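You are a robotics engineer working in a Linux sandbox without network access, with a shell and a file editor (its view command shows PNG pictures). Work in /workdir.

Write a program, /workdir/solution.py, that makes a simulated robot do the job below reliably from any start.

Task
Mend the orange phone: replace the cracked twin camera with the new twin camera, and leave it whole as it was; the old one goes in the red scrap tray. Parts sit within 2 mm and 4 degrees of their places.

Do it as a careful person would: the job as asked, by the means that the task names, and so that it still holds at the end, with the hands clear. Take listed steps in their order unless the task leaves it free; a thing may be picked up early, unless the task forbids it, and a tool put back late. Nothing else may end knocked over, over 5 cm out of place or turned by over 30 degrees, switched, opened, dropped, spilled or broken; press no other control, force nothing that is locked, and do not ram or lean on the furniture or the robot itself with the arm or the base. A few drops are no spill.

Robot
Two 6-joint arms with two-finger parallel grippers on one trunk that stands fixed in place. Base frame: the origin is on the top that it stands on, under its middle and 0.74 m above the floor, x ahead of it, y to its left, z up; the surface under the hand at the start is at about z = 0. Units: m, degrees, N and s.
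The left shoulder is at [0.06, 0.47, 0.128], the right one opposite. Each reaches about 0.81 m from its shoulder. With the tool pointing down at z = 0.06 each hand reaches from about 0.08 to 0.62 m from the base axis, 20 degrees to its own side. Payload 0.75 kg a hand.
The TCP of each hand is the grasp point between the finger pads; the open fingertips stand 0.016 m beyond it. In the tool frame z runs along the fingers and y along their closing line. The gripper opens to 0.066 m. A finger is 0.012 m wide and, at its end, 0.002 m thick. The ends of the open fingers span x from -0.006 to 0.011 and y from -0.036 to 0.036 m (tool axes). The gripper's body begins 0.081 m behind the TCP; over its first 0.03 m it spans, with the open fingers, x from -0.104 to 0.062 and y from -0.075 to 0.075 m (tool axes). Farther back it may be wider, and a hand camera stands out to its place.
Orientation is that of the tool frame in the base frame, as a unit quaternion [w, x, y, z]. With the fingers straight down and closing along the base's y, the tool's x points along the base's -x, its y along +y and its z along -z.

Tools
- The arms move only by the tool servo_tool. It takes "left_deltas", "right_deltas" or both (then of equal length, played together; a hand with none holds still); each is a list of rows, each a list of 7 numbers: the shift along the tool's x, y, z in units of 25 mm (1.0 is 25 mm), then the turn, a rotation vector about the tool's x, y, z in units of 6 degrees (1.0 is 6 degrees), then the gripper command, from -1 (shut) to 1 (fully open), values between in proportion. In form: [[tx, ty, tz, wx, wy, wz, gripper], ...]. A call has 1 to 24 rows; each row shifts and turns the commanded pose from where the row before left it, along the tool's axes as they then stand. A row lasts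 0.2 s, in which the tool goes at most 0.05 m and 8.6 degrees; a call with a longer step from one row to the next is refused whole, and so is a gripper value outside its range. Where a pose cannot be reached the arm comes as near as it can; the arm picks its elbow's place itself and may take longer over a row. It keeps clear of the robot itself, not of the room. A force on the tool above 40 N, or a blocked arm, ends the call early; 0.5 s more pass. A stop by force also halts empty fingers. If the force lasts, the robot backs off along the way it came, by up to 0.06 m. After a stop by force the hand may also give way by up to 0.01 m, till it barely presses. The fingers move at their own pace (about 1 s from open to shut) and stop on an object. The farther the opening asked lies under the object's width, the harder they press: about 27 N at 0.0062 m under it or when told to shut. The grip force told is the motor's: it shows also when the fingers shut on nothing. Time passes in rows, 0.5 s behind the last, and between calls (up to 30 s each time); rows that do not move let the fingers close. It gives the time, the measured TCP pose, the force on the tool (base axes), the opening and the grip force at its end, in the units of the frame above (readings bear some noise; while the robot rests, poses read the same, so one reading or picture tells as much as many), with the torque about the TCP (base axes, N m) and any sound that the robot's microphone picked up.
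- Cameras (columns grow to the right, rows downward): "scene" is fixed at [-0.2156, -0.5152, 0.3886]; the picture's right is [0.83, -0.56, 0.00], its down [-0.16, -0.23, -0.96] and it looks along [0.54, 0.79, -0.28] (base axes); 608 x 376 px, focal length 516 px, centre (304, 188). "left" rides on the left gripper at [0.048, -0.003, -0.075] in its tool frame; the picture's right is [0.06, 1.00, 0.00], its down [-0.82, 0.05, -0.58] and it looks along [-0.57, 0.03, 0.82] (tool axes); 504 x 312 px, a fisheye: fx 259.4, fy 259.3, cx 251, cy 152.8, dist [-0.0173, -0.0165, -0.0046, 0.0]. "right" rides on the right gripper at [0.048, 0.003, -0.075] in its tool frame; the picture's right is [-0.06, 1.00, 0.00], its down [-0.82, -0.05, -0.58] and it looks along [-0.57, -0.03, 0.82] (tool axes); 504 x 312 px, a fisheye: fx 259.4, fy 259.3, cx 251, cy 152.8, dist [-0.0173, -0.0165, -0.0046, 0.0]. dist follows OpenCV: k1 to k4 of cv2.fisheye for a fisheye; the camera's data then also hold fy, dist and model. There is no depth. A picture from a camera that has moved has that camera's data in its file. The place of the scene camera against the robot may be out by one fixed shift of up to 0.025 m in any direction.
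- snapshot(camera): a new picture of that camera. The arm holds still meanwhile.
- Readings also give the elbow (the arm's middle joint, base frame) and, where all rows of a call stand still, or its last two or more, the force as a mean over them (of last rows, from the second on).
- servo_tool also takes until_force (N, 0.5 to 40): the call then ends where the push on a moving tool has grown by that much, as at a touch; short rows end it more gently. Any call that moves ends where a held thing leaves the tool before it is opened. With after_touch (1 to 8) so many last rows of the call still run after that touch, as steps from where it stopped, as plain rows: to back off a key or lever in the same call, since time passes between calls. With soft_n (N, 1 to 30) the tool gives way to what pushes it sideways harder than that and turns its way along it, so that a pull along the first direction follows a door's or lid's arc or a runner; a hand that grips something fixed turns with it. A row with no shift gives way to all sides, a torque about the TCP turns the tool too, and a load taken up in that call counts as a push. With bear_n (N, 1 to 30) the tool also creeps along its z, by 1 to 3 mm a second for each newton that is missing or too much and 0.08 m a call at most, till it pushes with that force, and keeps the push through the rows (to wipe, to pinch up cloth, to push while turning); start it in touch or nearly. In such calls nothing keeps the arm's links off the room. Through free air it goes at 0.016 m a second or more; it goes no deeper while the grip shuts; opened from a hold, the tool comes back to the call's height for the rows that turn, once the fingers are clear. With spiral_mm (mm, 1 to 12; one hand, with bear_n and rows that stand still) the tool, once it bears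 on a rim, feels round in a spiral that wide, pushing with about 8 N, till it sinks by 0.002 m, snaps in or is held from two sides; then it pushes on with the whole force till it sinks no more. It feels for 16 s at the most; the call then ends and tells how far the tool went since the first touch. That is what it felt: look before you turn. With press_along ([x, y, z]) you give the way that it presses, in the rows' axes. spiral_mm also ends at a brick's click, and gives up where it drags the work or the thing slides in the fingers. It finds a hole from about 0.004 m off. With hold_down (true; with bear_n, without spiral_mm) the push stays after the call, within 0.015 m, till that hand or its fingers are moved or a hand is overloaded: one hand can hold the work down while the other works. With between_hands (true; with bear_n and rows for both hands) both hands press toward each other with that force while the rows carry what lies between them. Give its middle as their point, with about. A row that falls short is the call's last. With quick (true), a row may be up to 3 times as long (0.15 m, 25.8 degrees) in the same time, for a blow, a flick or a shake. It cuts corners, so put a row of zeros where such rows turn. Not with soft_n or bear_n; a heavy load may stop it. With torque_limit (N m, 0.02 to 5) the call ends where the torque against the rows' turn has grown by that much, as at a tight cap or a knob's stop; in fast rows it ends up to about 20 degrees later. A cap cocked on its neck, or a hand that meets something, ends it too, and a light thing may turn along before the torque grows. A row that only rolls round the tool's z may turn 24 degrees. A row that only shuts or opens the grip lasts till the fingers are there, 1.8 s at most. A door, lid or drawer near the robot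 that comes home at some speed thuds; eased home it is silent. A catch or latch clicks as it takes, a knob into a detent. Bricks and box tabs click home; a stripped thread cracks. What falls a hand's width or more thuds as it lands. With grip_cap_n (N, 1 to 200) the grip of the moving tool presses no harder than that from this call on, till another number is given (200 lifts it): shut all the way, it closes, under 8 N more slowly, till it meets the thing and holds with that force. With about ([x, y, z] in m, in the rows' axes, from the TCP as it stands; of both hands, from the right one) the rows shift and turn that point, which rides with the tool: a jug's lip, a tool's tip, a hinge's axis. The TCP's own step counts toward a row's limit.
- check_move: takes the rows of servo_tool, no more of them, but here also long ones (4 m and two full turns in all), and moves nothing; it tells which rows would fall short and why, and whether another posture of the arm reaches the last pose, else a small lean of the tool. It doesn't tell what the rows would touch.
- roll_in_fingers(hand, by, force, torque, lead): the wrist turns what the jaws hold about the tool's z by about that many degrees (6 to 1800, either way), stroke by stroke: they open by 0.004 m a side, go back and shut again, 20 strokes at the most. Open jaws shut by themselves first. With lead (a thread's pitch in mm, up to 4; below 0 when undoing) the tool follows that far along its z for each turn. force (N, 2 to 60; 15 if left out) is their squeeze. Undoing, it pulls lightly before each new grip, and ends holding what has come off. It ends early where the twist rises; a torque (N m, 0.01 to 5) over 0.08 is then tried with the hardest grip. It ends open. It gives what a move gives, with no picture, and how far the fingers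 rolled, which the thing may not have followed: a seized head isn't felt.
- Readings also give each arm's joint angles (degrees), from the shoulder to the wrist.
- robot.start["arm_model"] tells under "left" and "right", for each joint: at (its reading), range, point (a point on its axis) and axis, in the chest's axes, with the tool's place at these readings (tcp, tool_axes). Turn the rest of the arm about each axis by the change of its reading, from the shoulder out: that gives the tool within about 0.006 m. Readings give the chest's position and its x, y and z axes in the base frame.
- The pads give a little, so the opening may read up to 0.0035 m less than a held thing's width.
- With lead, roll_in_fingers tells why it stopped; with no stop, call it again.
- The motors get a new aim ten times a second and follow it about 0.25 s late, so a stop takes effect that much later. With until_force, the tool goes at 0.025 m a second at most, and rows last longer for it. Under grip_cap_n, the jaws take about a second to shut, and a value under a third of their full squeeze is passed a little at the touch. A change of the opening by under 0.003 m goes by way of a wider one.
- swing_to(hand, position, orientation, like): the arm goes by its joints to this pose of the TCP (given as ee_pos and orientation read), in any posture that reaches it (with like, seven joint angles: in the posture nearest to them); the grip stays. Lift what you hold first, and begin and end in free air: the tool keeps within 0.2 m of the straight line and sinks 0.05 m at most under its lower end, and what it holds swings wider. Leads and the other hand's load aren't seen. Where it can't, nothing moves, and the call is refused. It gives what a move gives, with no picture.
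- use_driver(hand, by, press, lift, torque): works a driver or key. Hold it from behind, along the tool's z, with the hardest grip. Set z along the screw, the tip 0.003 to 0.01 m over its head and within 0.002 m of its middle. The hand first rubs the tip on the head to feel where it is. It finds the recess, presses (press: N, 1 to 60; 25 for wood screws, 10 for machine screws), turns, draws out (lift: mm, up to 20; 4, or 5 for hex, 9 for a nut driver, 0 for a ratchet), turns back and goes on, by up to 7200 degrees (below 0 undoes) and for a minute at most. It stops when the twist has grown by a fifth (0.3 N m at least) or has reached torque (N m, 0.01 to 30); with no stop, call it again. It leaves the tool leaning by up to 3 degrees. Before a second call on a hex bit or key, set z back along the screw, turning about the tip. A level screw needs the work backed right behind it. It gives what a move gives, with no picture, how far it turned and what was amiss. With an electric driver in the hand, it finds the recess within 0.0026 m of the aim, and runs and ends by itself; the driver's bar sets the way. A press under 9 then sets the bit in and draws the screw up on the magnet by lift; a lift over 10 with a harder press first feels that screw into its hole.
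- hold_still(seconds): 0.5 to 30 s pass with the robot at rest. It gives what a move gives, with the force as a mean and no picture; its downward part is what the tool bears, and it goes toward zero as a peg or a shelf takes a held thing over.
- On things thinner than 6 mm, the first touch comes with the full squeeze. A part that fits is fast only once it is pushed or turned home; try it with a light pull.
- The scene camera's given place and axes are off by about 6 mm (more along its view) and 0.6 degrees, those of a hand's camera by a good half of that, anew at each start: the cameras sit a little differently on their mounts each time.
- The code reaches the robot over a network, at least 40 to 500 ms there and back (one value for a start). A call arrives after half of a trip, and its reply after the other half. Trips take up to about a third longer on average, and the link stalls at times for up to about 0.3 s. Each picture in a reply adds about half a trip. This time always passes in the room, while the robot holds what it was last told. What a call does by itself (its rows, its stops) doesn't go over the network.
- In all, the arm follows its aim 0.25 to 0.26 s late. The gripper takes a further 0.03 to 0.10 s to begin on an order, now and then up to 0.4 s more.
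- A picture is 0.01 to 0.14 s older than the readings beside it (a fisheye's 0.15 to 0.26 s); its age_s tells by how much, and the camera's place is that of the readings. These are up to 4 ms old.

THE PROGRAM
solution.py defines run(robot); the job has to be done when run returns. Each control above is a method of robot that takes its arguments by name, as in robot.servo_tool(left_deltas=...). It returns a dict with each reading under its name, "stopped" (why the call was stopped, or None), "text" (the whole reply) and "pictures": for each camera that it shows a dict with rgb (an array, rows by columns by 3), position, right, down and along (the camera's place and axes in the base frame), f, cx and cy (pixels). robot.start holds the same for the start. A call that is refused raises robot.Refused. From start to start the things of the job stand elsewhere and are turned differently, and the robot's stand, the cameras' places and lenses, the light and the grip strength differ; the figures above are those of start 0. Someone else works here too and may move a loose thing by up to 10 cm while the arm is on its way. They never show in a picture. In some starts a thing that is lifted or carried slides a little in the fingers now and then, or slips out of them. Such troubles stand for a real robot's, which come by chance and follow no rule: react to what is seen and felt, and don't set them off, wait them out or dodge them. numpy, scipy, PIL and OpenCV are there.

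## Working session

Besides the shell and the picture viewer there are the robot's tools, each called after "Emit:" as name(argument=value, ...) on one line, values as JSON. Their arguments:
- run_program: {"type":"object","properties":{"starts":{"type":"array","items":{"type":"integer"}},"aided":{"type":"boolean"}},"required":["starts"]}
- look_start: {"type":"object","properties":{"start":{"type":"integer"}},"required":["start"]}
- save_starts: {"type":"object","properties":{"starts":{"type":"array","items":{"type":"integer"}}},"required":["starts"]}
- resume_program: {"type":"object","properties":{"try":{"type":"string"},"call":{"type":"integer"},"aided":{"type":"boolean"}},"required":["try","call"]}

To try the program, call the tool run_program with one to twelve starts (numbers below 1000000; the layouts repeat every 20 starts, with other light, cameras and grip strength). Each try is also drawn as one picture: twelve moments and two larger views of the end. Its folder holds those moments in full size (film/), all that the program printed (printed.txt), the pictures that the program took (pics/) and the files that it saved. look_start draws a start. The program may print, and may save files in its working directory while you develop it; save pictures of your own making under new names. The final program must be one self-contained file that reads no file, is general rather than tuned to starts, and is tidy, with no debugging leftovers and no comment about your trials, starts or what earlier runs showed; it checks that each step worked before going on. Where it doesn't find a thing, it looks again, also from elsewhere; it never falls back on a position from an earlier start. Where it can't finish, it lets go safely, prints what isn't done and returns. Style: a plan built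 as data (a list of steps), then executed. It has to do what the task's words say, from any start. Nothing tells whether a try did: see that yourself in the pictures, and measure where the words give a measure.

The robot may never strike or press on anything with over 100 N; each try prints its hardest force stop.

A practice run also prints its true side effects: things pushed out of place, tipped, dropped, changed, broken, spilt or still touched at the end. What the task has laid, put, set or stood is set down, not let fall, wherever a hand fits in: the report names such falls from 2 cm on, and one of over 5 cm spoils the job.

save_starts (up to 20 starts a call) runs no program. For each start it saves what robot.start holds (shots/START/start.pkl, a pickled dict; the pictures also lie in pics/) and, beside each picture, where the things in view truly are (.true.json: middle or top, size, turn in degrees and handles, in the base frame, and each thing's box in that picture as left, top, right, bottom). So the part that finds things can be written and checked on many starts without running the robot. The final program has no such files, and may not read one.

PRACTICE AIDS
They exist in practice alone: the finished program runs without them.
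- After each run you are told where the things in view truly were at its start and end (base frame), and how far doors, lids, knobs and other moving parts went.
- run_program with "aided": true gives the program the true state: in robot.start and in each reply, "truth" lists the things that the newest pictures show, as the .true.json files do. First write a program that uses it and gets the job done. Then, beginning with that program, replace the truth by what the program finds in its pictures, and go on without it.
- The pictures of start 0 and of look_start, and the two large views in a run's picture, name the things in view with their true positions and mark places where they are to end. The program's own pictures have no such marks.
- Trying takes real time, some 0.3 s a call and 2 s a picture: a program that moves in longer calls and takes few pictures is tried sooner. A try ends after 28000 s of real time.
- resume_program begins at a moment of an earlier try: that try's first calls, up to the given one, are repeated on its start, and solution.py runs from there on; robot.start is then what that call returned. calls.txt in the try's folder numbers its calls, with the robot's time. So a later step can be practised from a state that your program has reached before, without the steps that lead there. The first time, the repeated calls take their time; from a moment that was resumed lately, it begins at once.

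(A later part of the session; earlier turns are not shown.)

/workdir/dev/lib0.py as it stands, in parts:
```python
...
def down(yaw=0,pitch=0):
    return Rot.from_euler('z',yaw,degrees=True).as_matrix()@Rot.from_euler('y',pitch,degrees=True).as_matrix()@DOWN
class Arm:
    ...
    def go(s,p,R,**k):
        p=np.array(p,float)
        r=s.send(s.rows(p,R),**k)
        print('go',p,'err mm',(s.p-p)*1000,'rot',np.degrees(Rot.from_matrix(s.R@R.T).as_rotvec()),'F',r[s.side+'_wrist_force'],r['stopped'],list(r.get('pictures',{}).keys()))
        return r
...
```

```bash
cd /workdir; cut -c1-260 runs/003_start0/printed.txt | sed -n 1,75p; cat > dev/logm.py <<'E'
import sys,cv2,numpy as np,pickle
run,out,cols,sc=sys.argv[1],sys.argv[2],int(sys.argv[3]),float(sys.argv[4])
log=pickle.load(open(run+'/log.pkl','rb'))
ims=[]
for i in map(int,sys.argv[5:]):
    im=list(log[i]['pictures'].values())[0]['rgb'][...,::-1]
    im=cv2.resize(im,None,fx=sc,fy=sc,interpolation=cv2.INTER_CUBIC)
    cv2.putText(im,f"{i} {log[i].get('tag','')}",(5,15),0,0.5,(0,255,255),1); ims.append(im)
while len(ims)%cols: ims.append(np.zeros_like(ims[0]))
cv2.imwrite(out,np.vstack([np.hstack(ims[i:i+cols]) for i in range(0,len(ims),cols)]))
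E
python3 dev/logm.py runs/003_start0 dev/a.png 3 1.3 1 2 3 4 5 6 7 8 9 10 11 12; python3 dev/logm.py runs/003_start0 dev/b.png 2 1.9 14 15 16 17 18 19
```

```text
go [ 0.25 -0.35  0.25] err mm [ 3.2  3.8 -1.1] rot [ 0.3438 -0.1146 -0.1146] F [9.1, 6.2, 5.0] None []
go [0.35 0.1  0.12] err mm [0.2 4.1 3.3] rot [0.3437 0.006  0.0624] F [-9.0, 12.7, -2.8] None []
go [0.35 0.1  0.12] err mm [ 0.7 -0.4 -0.8] rot [0.3437 0.006  0.0624] F [-10.4, 15.0, -1.8] None []
go [0.35 0.1  0.12] err mm [ 0.9 -3.4 -1.1] rot [-0.3417 -0.1206 -0.0521] F [1.5, -2.5, 3.6] None []
snap 0  [('new twin camera', [0.19, 0.245, 0.019], -65.0, 0), ('camera bracket', [0.397, 0.1, 0.024], -90.0, 0), ('orange phone cover', [0.35, 0.1, 0.031], -90.0, 0), ('cracked twin camera', [0.397, 0.1, 0.022], -90.0, 0)]
go [0.27 0.1  0.06] err mm [ 0.4 -3.3  1.3] rot [-0.7837 -0.0387  0.1548] F [1.9, -4.6, 0.4] None []
go [0.27 0.1  0.06] err mm [ 0.2 -0.2  0.1] rot [-0.0552 -0.2413  0.1731] F [3.1, -5.9, 1.6] None []
snap 1  [('new twin camera', [0.19, 0.245, 0.019], -65.0, 0), ('orange phone cover', [0.35, 0.1, 0.031], -90.0, 0), ('cracked twin camera', [0.397, 0.1, 0.022], -90.0, 0)]
go [0.35 0.1  0.09] err mm [-3.3  2.7 -1.4] rot [ 0.5828 -0.5628 -0.5104] F [-11.0, 13.3, -2.7] None []
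go [0.35 0.1  0.09] err mm [ 0.1 -0.1 -0.2] rot [0.1066 0.4602 0.0624] F [-11.7, 13.0, -3.7] None []
go [0.351 0.102 0.06 ] err mm [ 1.2 -2.4  5.9] rot [-0.4582 -0.008   0.0624] F [1.8, -3.1, 6.8] None []
go [0.351 0.102 0.06 ] err mm [-0.4 -0.2 -1.3] rot [-0.4582 -0.008   0.0624] F [2.3, -3.3, 5.0] None []
go [0.351 0.102 0.06 ] err mm [-0.9  2.4 -3.8] rot [ 0.5668  0.3537 -0.0521] F [-11.6, 13.6, -1.9] None []
snap 2  [('new twin camera', [0.19, 0.245, 0.019], -65.0, 0), ('camera bracket', [0.397, 0.1, 0.024], -90.0, 0), ('orange phone cover', [0.35, 0.1, 0.031], -90.0, 0), ('cracked twin camera', [0.397, 0.1, 0.022], -90.0, 0)]
go [0.351 0.102 0.045] err mm [ 3.2 -1.3  4.6] rot [-0.2211 -0.4622 -0.0521] F [1.9, -2.4, 5.8] None []
go [0.351 0.102 0.045] err mm [1.9 0.1 0.1] rot [ 0.006  -0.3437 -0.0521] F [3.7, -2.7, 5.7] None []
go [0.351 0.102 0.045] err mm [-0.2 -0.1 -1.2] rot [0.     0.     0.0624] F [2.8, -2.5, 4.0] None []
snap 3  [('new twin camera', [0.19, 0.245, 0.019], -65.0, 0), ('camera bracket', [0.397, 0.1, 0.024], -90.0, 0), ('orange phone cover', [0.35, 0.1, 0.031], -90.0, 0), ('cracked twin camera', [0.397, 0.1, 0.022], -90.0, 0)]
grip -1 0.0311 26.7 
snap 4  [('new twin camera', [0.19, 0.245, 0.019], -65.0, 0), ('camera bracket', [0.397, 0.1, 0.024], -90.0, 0), ('orange phone cover', [0.35, 0.1, 0.031], -90.0, 0), ('cracked twin camera', [0.397, 0.1, 0.022], -90.0, 0)]
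go [0.351 0.102 0.05 ] err mm [-2.2  0.1 -6.2] rot [ 0.2211  0.4622 -0.0521] F [-3.5, 3.9, -4.8] None []

snap 5  [('new twin camera', [0.19, 0.245, 0.019], -65.0, 0), ('camera bracket', [0.396, 0.101, 0.024], -90.0, 0), ('orange phone cover', [0.348, 0.102, 0.033], -90.0, 1), ('cracked twin camera', [0.397, 0.1, 0.022], -90.0, 0)]
go [0.351 0.102 0.056] err mm [-2.7  1.9 -8.5] rot [ 1.1296  0.9365 -0.5104] F [-2.6, 2.1, -6.5] None []

snap 6  [('new twin camera', [0.19, 0.245, 0.019], -65.0, 0), ('camera bracket', [0.397, 0.102, 0.026], -91.0, 3), ('orange phone cover', [0.349, 0.103, 0.037], -91.0, 1), ('cracked twin camera', [0.397, 0.101, 0.024], -90.0, 7)]
go [0.351 0.102 0.065] err mm [-1.   3.  -8.3] rot [0.9084 0.4742 0.0624] F [-2.0, 0.6, -8.4] None []

snap 7  [('new twin camera', [0.19, 0.245, 0.019], -65.0, 0), ('camera bracket', [0.397, 0.1, 0.025], -90.0, 0), ('orange phone cover', [0.351, 0.104, 0.046], -90.0, 1), ('cracked twin camera', [0.397, 0.1, 0.022], -90.0, 0)]
go [0.351 0.102 0.08 ] err mm [ 1.1  0.2 -0.7] rot [ 0.4602 -0.1065  0.6351] F [0.3, 1.8, -8.5] None []

snap 8  [('new twin camera', [0.19, 0.245, 0.019], -65.0, 0), ('orange phone cover', [0.353, 0.102, 0.069], -90.0, 1), ('cracked twin camera', [0.397, 0.1, 0.022], -90.0, 0)]
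go [0.35 0.28 0.08] err mm [ 1.  -4.8  6.2] rot [-1.3687 -0.3677 -0.3958] F [11.5, -8.7, -1.2] None []
go [0.35 0.28 0.08] err mm [ 1.1 -1.   4.7] rot [-1.023  -0.4762 -0.0521] F [7.3, -5.5, 0.6] None []
go [0.35 0.28 0.08] err mm [0.8 1.7 3.2] rot [-0.3357 -0.4642  0.0624] F [5.4, -4.1, 3.9] None []
snap 9  [('new twin camera', [0.19, 0.245, 0.019], -65.0, 0), ('camera bracket', [0.397, 0.1, 0.025], -90.0, 0), ('orange phone cover', [0.352, 0.281, 0.071], -90.0, 1), ('cracked twin camera', [0.397, 0.1, 0.022], -90.0, 0)]
go [0.35 0.28 0.03] err mm [ 1.7 -0.3  4.9] rot [-0.1085 -0.3456  0.5206] F [2.8, -0.3, 5.3] None []
go [0.35 0.28 0.03] err mm [ 0.4  0.5 -1.6] rot [ 0.1186 -0.2271  0.177 ] F [1.0, -0.2, 5.9] None []
go [0.35 0.28 0.03] err mm [-1.1  0.4 -2.2] rot [ 0.3417  0.1206 -0.0521] F [-5.5, 3.8, 1.1] None []
snap 10  [('new twin camera', [0.19, 0.245, 0.019], -65.0, 0), ('camera bracket', [0.397, 0.1, 0.025], -90.0, 0), ('orange phone cover', [0.349, 0.28, 0.016], -90.0, 1), ('cracked twin camera', [0.397, 0.1, 0.022], -90.0, 0)]
[0.3495 0.2801 0.0248] [0.9, -1.2, 5.5] 
[0.3498 0.2796 0.0207] [1.4, 0.3, 11.8] 
[0.3509 0.2791 0.0204] [0.2, 1.5, 23.5] 
[0.3526 0.278  0.02  ] [-3.7, 3.0, 33.2] 
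snap 11  [('new twin camera', [0.19, 0.245, 0.019], -65.0, 0), ('camera bracket', [0.397, 0.1, 0.025], -90.0, 0), ('orange phone cover', [0.353, 0.277, 0.009], -91.0, 0), ('cracked twin camera', [0.397, 0.1, 0.022], -90.0, 0)]
grip 1 0.0649 0.1 
snap 12  [('new twin camera', [0.19, 0.245, 0.019], -65.0, 0), ('camera bracket', [0.397, 0.1, 0.025], -90.0, 0), ('orange phone cover', [0.353, 0.285, 0.009], -91.0, 0), ('cracked twin camera', [0.397, 0.1, 0.022], -90.0, 0)]
go [0.35 0.28 0.1 ] err mm [ -5.6   9.5 -27.7] rot [2.572  3.7136 0.0645] F [-0.5, 0.0, -8.6] None []
go [0.35 0.28 0.1 ] err mm [1.6 2.6 0.1] rot [ 0.4522  0.3517 -0.0521] F [0.4, 2.2, -8.6] None []
go [0.35 0.28 0.1 ] err mm [ 0.4 -1.2  1.4] rot [ 0.2271  0.1186 -0.0521] F [5.2, -2.0, -3.4] None []
snap 13  [('new twin camera', [0.19, 0.245, 0.019], -65.0, 0), ('camera bracket', [0.397, 0.1, 0.025], -90.0, 0), ('orange phone cover', [0.347, 0.293, 0.009], -91.0, 0), ('cracked twin camera', [0.397, 0.1, 0.022], -90.0, 0)]
go [0.35 0.1  0.12] err mm [ 1.9  0.9 13.1] rot [-1.0392 -2.2743  0.3378] F [-13.5, 15.6, -5.7] None []
go [0.35 0.1  0.12] err mm [-1.4 -0.9  0.2] rot [0.0559 0.0615 0.1891] F [-13.4, 15.7, -5.5] None []
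snap 14  [('new twin camera', [0.19, 0.245, 0.019], -65.0, 0), ('camera bracket', [0.397, 0.1, 0.025], -90.0, 0), ('orange phone cover', [0.347, 0.293, 0.009], -91.0, 0), ('cracked twin camera', [0.397, 0.1, 0.022], -90.0, 0)]
go [0.37 0.1  0.07] err mm [-1.6 -4.5  5.2] rot [-0.5368  0.089  -0.2277] F [2.4, -3.4, 6.1] None []
go [0.37 0.1  0.07] err mm [ 0.4 -0.8  0. ] rot [ 0.0459 -0.015  -0.1633] F [1.3, -3.5, 5.5] None []
snap 15  [('new twin camera', [0.19, 0.245, 0.019], -65.0, 0), ('camera bracket', [0.397, 0.1, 0.025], -90.0, 0), ('orange phone cover', [0.347, 0.293, 0.009], -91.0, 0), ('cracked twin camera', [0.397, 0.1, 0.022], -90.0, 0)]
go [0.39 0.1  0.05] err mm [ 0.3  2.9 -7.4] rot [0.6673 1.1575 0.0624] F [8.0, -7.4, 3.0] None []
go [0.39 0.1  0.05] err mm [ 0.6  2.1 -8.8] rot [0.9104 0.3597 0.0624] F [12.1, -14.0, -0.5] None []
snap 16  [('new twin camera', [0.19, 0.245, 0.019], -65.0, 0), ('camera bracket', [0.397, 0.1, 0.025], -90.0, 0), ('orange phone cover', [0.347, 0.293, 0.009], -91.0, 0), ('cracked twin camera', [0.397, 0.1, 0.022], -90.0, 0)]
go [0.36 0.1  0.05] err mm [-0.1  0.1 -2.3] rot [ 0.2377 -0.2648  0.6728] F [8.2, -15.2, -4.2] None []
go [0.36 0.1  0.05] err mm [-1.1 -0.5 -0.1] rot [ 0.1429 -0.2665 -0.3017] F [5.8, -14.8, -3.5] None []
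snap 17  [('new twin camera', [0.19, 0.245, 0.019], -65.0, 0), ('camera bracket', [0.397, 0.1, 0.025], -92.0, 0), ('orange phone cover', [0.347, 0.293, 0.009], -91.0, 0), ('cracked twin camera', [0.397, 0.1, 0.022], -90.0, 0)]
go [0.39 0.1  0.06] err mm [-0.5 -1.3 12.9] rot [-1.609  -0.6764 -0.3793] F [-13.5, 14.0, -2.4] None []
go [0.39 0.1  0.06] err mm [-0.4  0.   0.2] rot [-0.2445  0.0768 -0.2172] F [-12.9, 14.5, -2.6] None []
snap 18  [('new twin camera', [0.19, 0.245, 0.019], -65.0, 0), ('camera bracket', [0.397, 0.1, 0.025], -92.0, 0), ('orange phone cover', [0.347, 0.293, 0.009], -91.0, 0), ('cracked twin camera', [0.397, 0.1, 0.022], -90.0, 0)]
go [0.39 0.12 0.05] err mm [ -0.6  -0.2 -12.4] rot [1.6003 1.1623 0.2688] F [12.5, -13.4, -1.3] None []
go [0.39 0.12 0.05] err mm [ 0.7  1.2 -3.5] rot [0.3212 0.1677 0.1068] F [14.6, -14.8, -1.2] None []
snap 19  [('new twin camera', [0.19, 0.245, 0.019], -65.0, 0), ('camera bracket', [0.397, 0.1, 0.025], -90.0, 0), ('orange phone cover', [0.347, 0.293, 0.009], -91.0, 0), ('cracked twin camera', [0.397, 0.1, 0.022], -90.0, 0)]
```

View /workdir/dev/a.png

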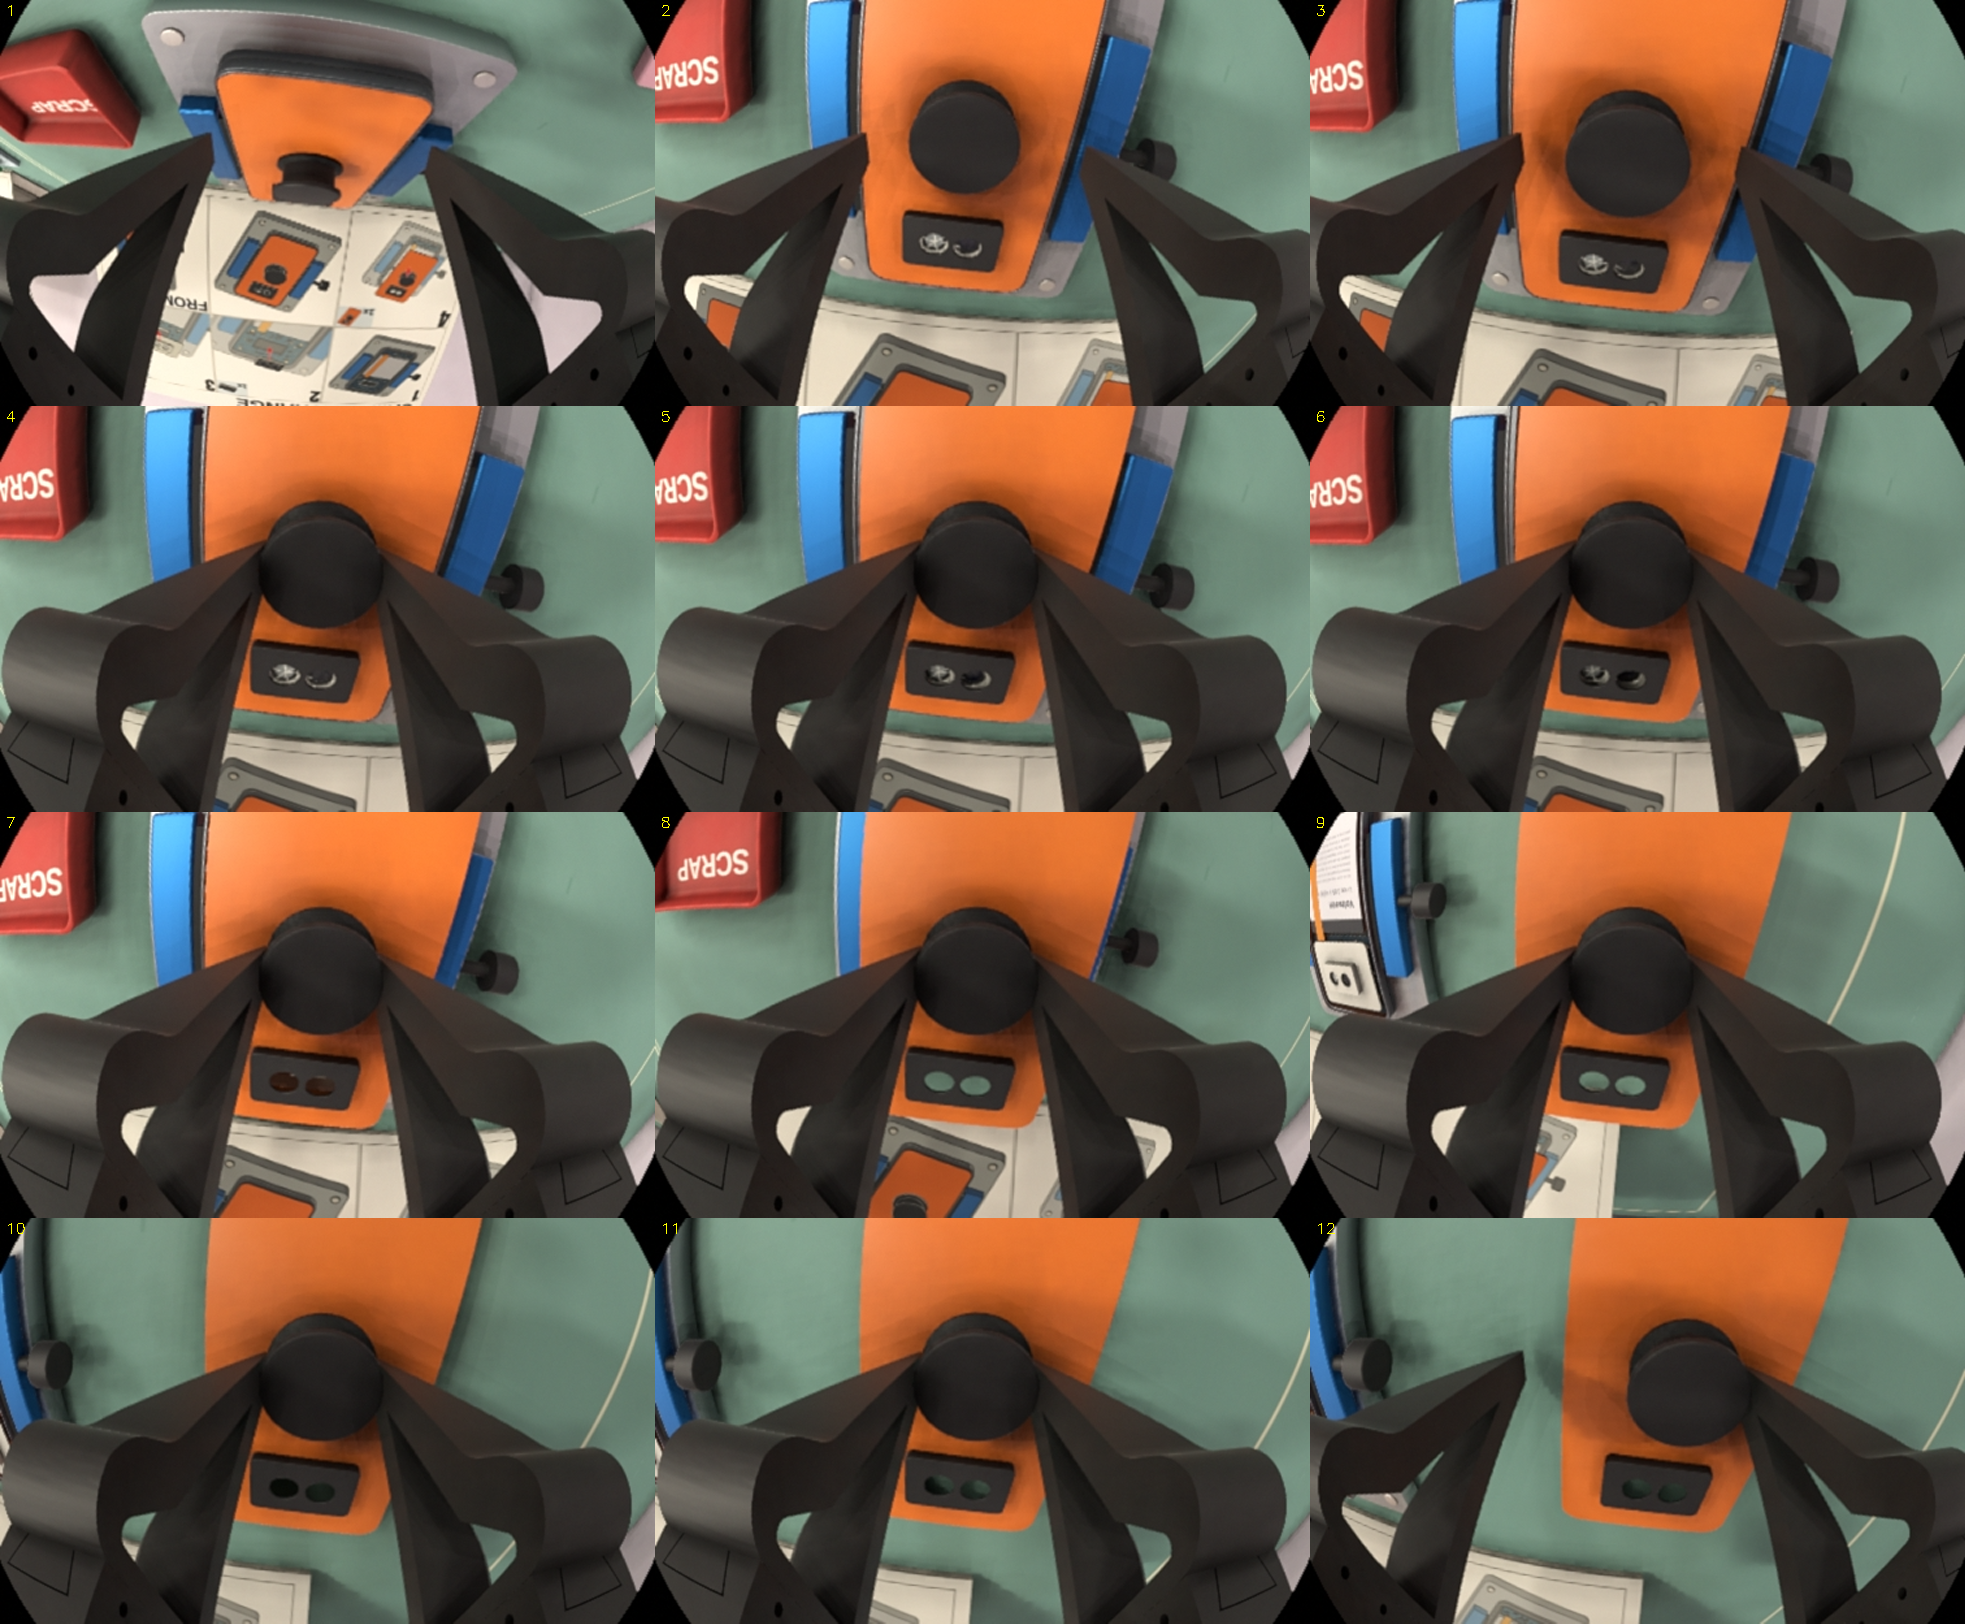

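View /workdir/dev/b.png

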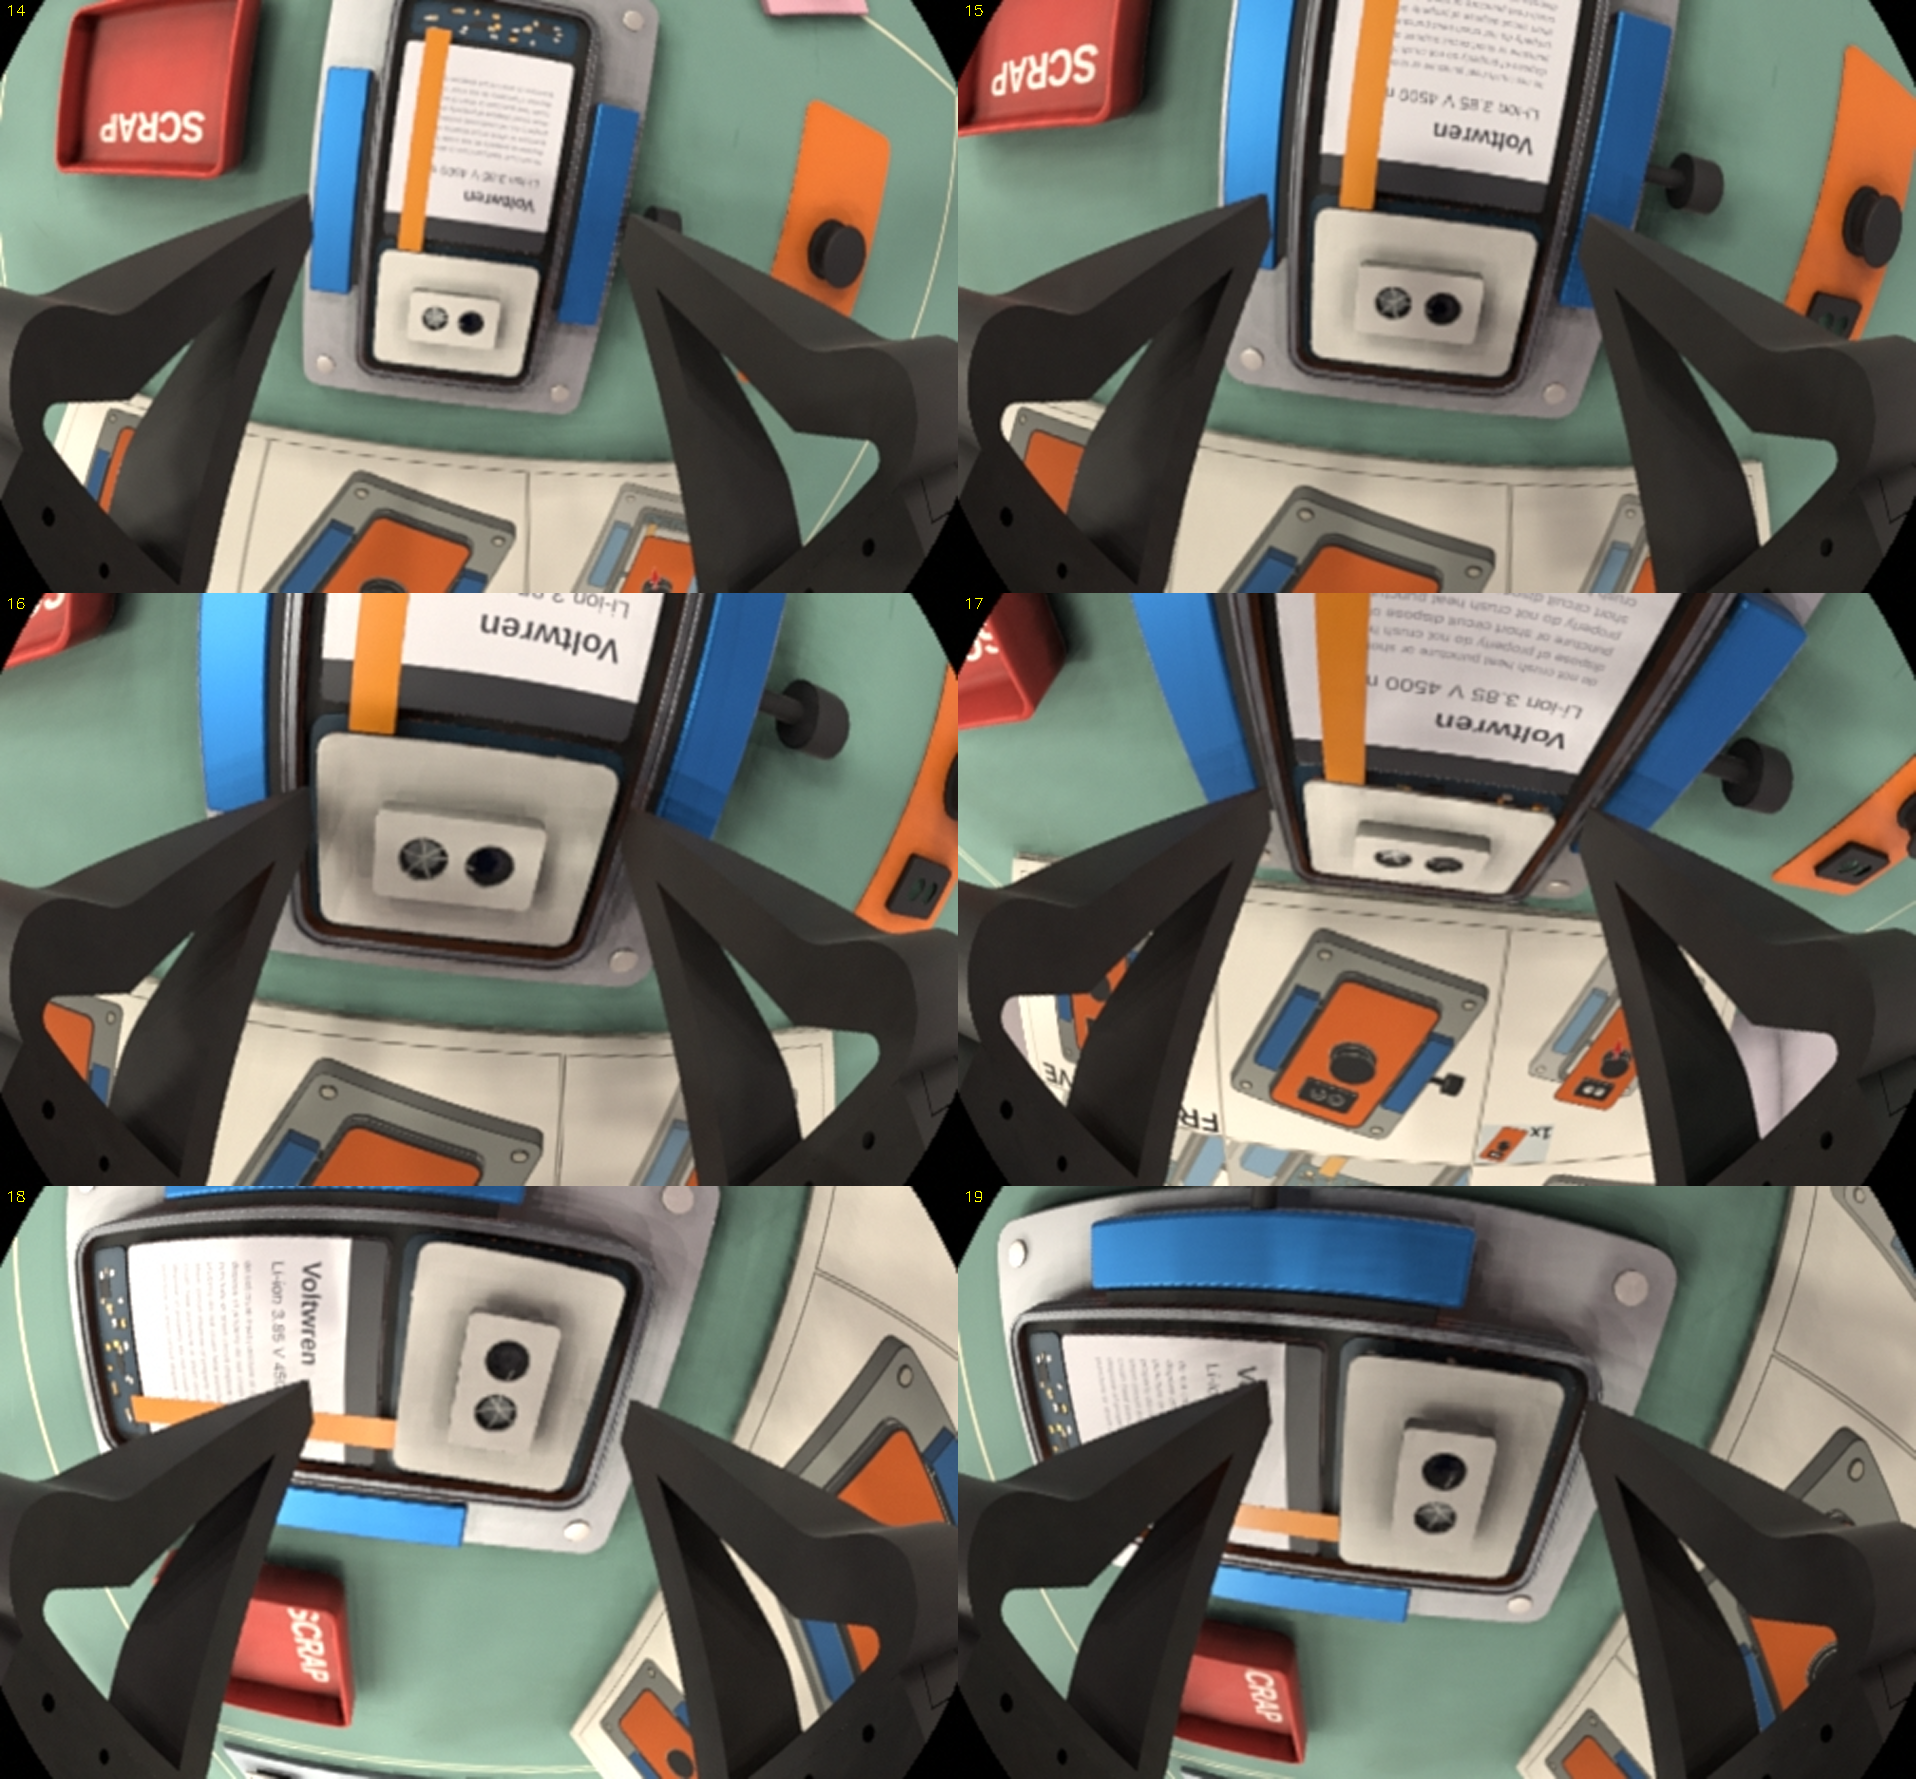

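```bash
cd /workdir; cat > dev/kin.py <<'E'
import numpy as np
from scipy.spatial.transform import Rotation as Rot
IDX=[0,1,3,4,5,6]
def pose(p,R):
    T=np.eye(4); T[:3,:3]=R; T[:3,3]=p; return T
def qmat(q): return Rot.from_quat([q[1],q[2],q[3],q[0]]).as_matrix()
def rvec(R): return Rot.from_matrix(R).as_rotvec()
class Kin:
    def __init__(s,start,side='left'):
        m=start['arm_model'][side]; c=np.array(start['chest position'])
        s.q0=np.radians(np.array(m['at'])[IDX]); s.pt=np.array(m['point'])[IDX]+c
        s.ax=np.array(m['axis'])[IDX]; s.ax/=np.linalg.norm(s.ax,axis=1,keepdims=True)
        u,_,v=np.linalg.svd(np.array(m['tool_axes']).T); s.T0=pose(np.array(m['tcp'])+c,u@v)
    def fk(s,q,jac=False):
        T=np.eye(4); A=[];P=[]
        for a,p,d in zip(s.ax,s.pt,q-s.q0):
            A.append(T[:3,:3]@a); P.append(T[:3,:3]@p+T[:3,3])
            R=Rot.from_rotvec(a*d).as_matrix(); T=T@pose(p-R@p,R)
        T=T@s.T0
        if not jac: return T
        A=np.array(A); return T,np.vstack([np.cross(A,T[:3,3]-np.array(P)).T,A.T])
    def ik(s,T,q):
        q=np.array(q,float)
        for _ in range(30):
            C,J=s.fk(q,True); e=np.r_[T[:3,3]-C[:3,3],rvec(T[:3,:3]@C[:3,:3].T)]
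            dq=np.linalg.solve(J.T@J+1e-7*np.eye(6),J.T@e); q+=dq*min(1,0.3/(np.abs(dq).max()+1e-12))
            if np.abs(e).max()<1e-7: break
        return q
def readT(r,side='left'): return pose(r[side+'_ee_pos'],qmat(r[side+'_orientation']))
def readq(r,side='left'): return np.radians(np.array(r[side+'_joint angles'])[IDX])
E
cat dev/lib0.py dev/kin.py > solution.py; cat >> solution.py <<'E'
def run(robot):
    K=Kin(robot.start); b=Arm(robot,'right')
    b.go([0.25,-0.35,0.25],down())
    r=b.last; C=readT(r); q=K.ik(C,readq(r)); data=[]
    st={'C':C,'r':r}
    def to(T,n=None,tag='',pic=False,hold=0):
        C=st['C']; d=T[:3,3]-C[:3,3]; rv=rvec(C[:3,:3].T@T[:3,:3])
        n=n or max(1,int(np.ceil(max(np.linalg.norm(d)/0.02,np.degrees(np.linalg.norm(rv))/5))))
        rows=[];R=C[:3,:3]
        for i in range(n):
            rows.append([float(v) for v in np.r_[R.T@d/n/0.025,np.degrees(rv)/n/6,1]]); R=R@Rot.from_rotvec(rv/n).as_matrix()
        rows+=[[0,0,0,0,0,0,1]]*hold
        r=robot.servo_tool(left_deltas=rows); st['C']=T
        e={'C':T,'r':{k:v for k,v in r.items() if k not in('pictures','truth')},'tag':tag}
        if pic: e['pic']=robot.snapshot(camera='left')['pictures']['left']
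        data.append(e)
    T=pose([0.35,0.1,0.11],down(0,15)); to(T,pic=True)
    q=K.ik(T,q)
    for j in range(6):
        for k,d in enumerate([1,2,3,3.3,3.0,2.5,2,1.5,1,0.5,0,-0.5,-1,-2,-3,-3,-2.5,-2,-1.5,-1,-0.5,0]):
            qq=q.copy(); qq[j]+=np.radians(d); to(K.fk(qq),tag=f'j{j}',pic=k in(3,14,21),hold=0)
    pickle.dump({'start':robot.start,'data':data},open('fr.pkl','wb'))
E
```

```text
(no output)
```

Emit:
run_program(starts=[0])

```text
start 0: the program ran to its end; ended at 140 s after 153 calls; force stops 0; side effects: none; picture: runs/004_start0/film.png
truly, at the start (base frame, m): new twin camera middle [0.19, 0.245, 0.019], turned -65.0 degrees; orange phone cover middle [0.35, 0.1, 0.031], turned -90.0 degrees; cracked twin camera middle [0.397, 0.1, 0.022], turned -90.0 degrees; scrap top [0.31, -0.055, 0.004], turned -90.0 degrees; red scrap tray middle [0.31, -0.055, 0.011], turned -90.0 degrees; camera leaflet middle [0.576, 0.083, 0.133], turned -89.0 degrees; camera rest middle [0.19, 0.245, 0.008], turned -65.0 degrees; front shell middle [0.395, -0.288, 0.019], turned -90.0 degrees; rubber keypad middle [0.27, -0.288, 0.017], turned -90.0 degrees; front parts board middle [0.35, -0.335, 0.008], turned -90.0 degrees; logic board middle [0.395, -0.382, 0.017], turned -90.0 degrees; small display middle [0.27, -0.382, 0.017], turned -90.0 degrees
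truly, at the end (base frame, m): new twin camera middle [0.19, 0.245, 0.019], turned -65.0 degrees; camera bracket middle [0.397, 0.1, 0.024], turned -90.0 degrees; orange phone cover middle [0.35, 0.1, 0.031], turned -90.0 degrees; cracked twin camera middle [0.397, 0.1, 0.022], turned -90.0 degrees; scrap top [0.31, -0.055, 0.004], turned -90.0 degrees; red scrap tray middle [0.31, -0.055, 0.011], turned -90.0 degrees; camera leaflet middle [0.576, 0.083, 0.133], turned -89.0 degrees; small display middle [0.27, -0.382, 0.017], turned -90.0 degrees; camera rest middle [0.19, 0.245, 0.008], turned -65.0 degrees; rubber keypad middle [0.27, -0.288, 0.017], turned -90.0 degrees; front parts board middle [0.35, -0.335, 0.008], turned -90.0 degrees; logic board middle [0.395, -0.382, 0.017], turned -90.0 degrees; front shell middle [0.395, -0.288, 0.019], turned -90.0 degrees; slim battery middle [0.27, -0.647, 0.018], turned -90.0 degrees; keypad phone leaflet middle [0.609, -0.52, 0.133], turned -90.0 degrees; rear parts board middle [0.35, -0.705, 0.008], turned -90.0 degrees
go [ 0.25 -0.35  0.25] err mm [ 3.2  3.9 -1. ] rot [ 0.3438 -0.1146 -0.1146] F [9.2, 6.2, 5.0] None []
```

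```bash
cd /workdir; ls runs
```

```text
002_start0
003_start0
004_start0
```

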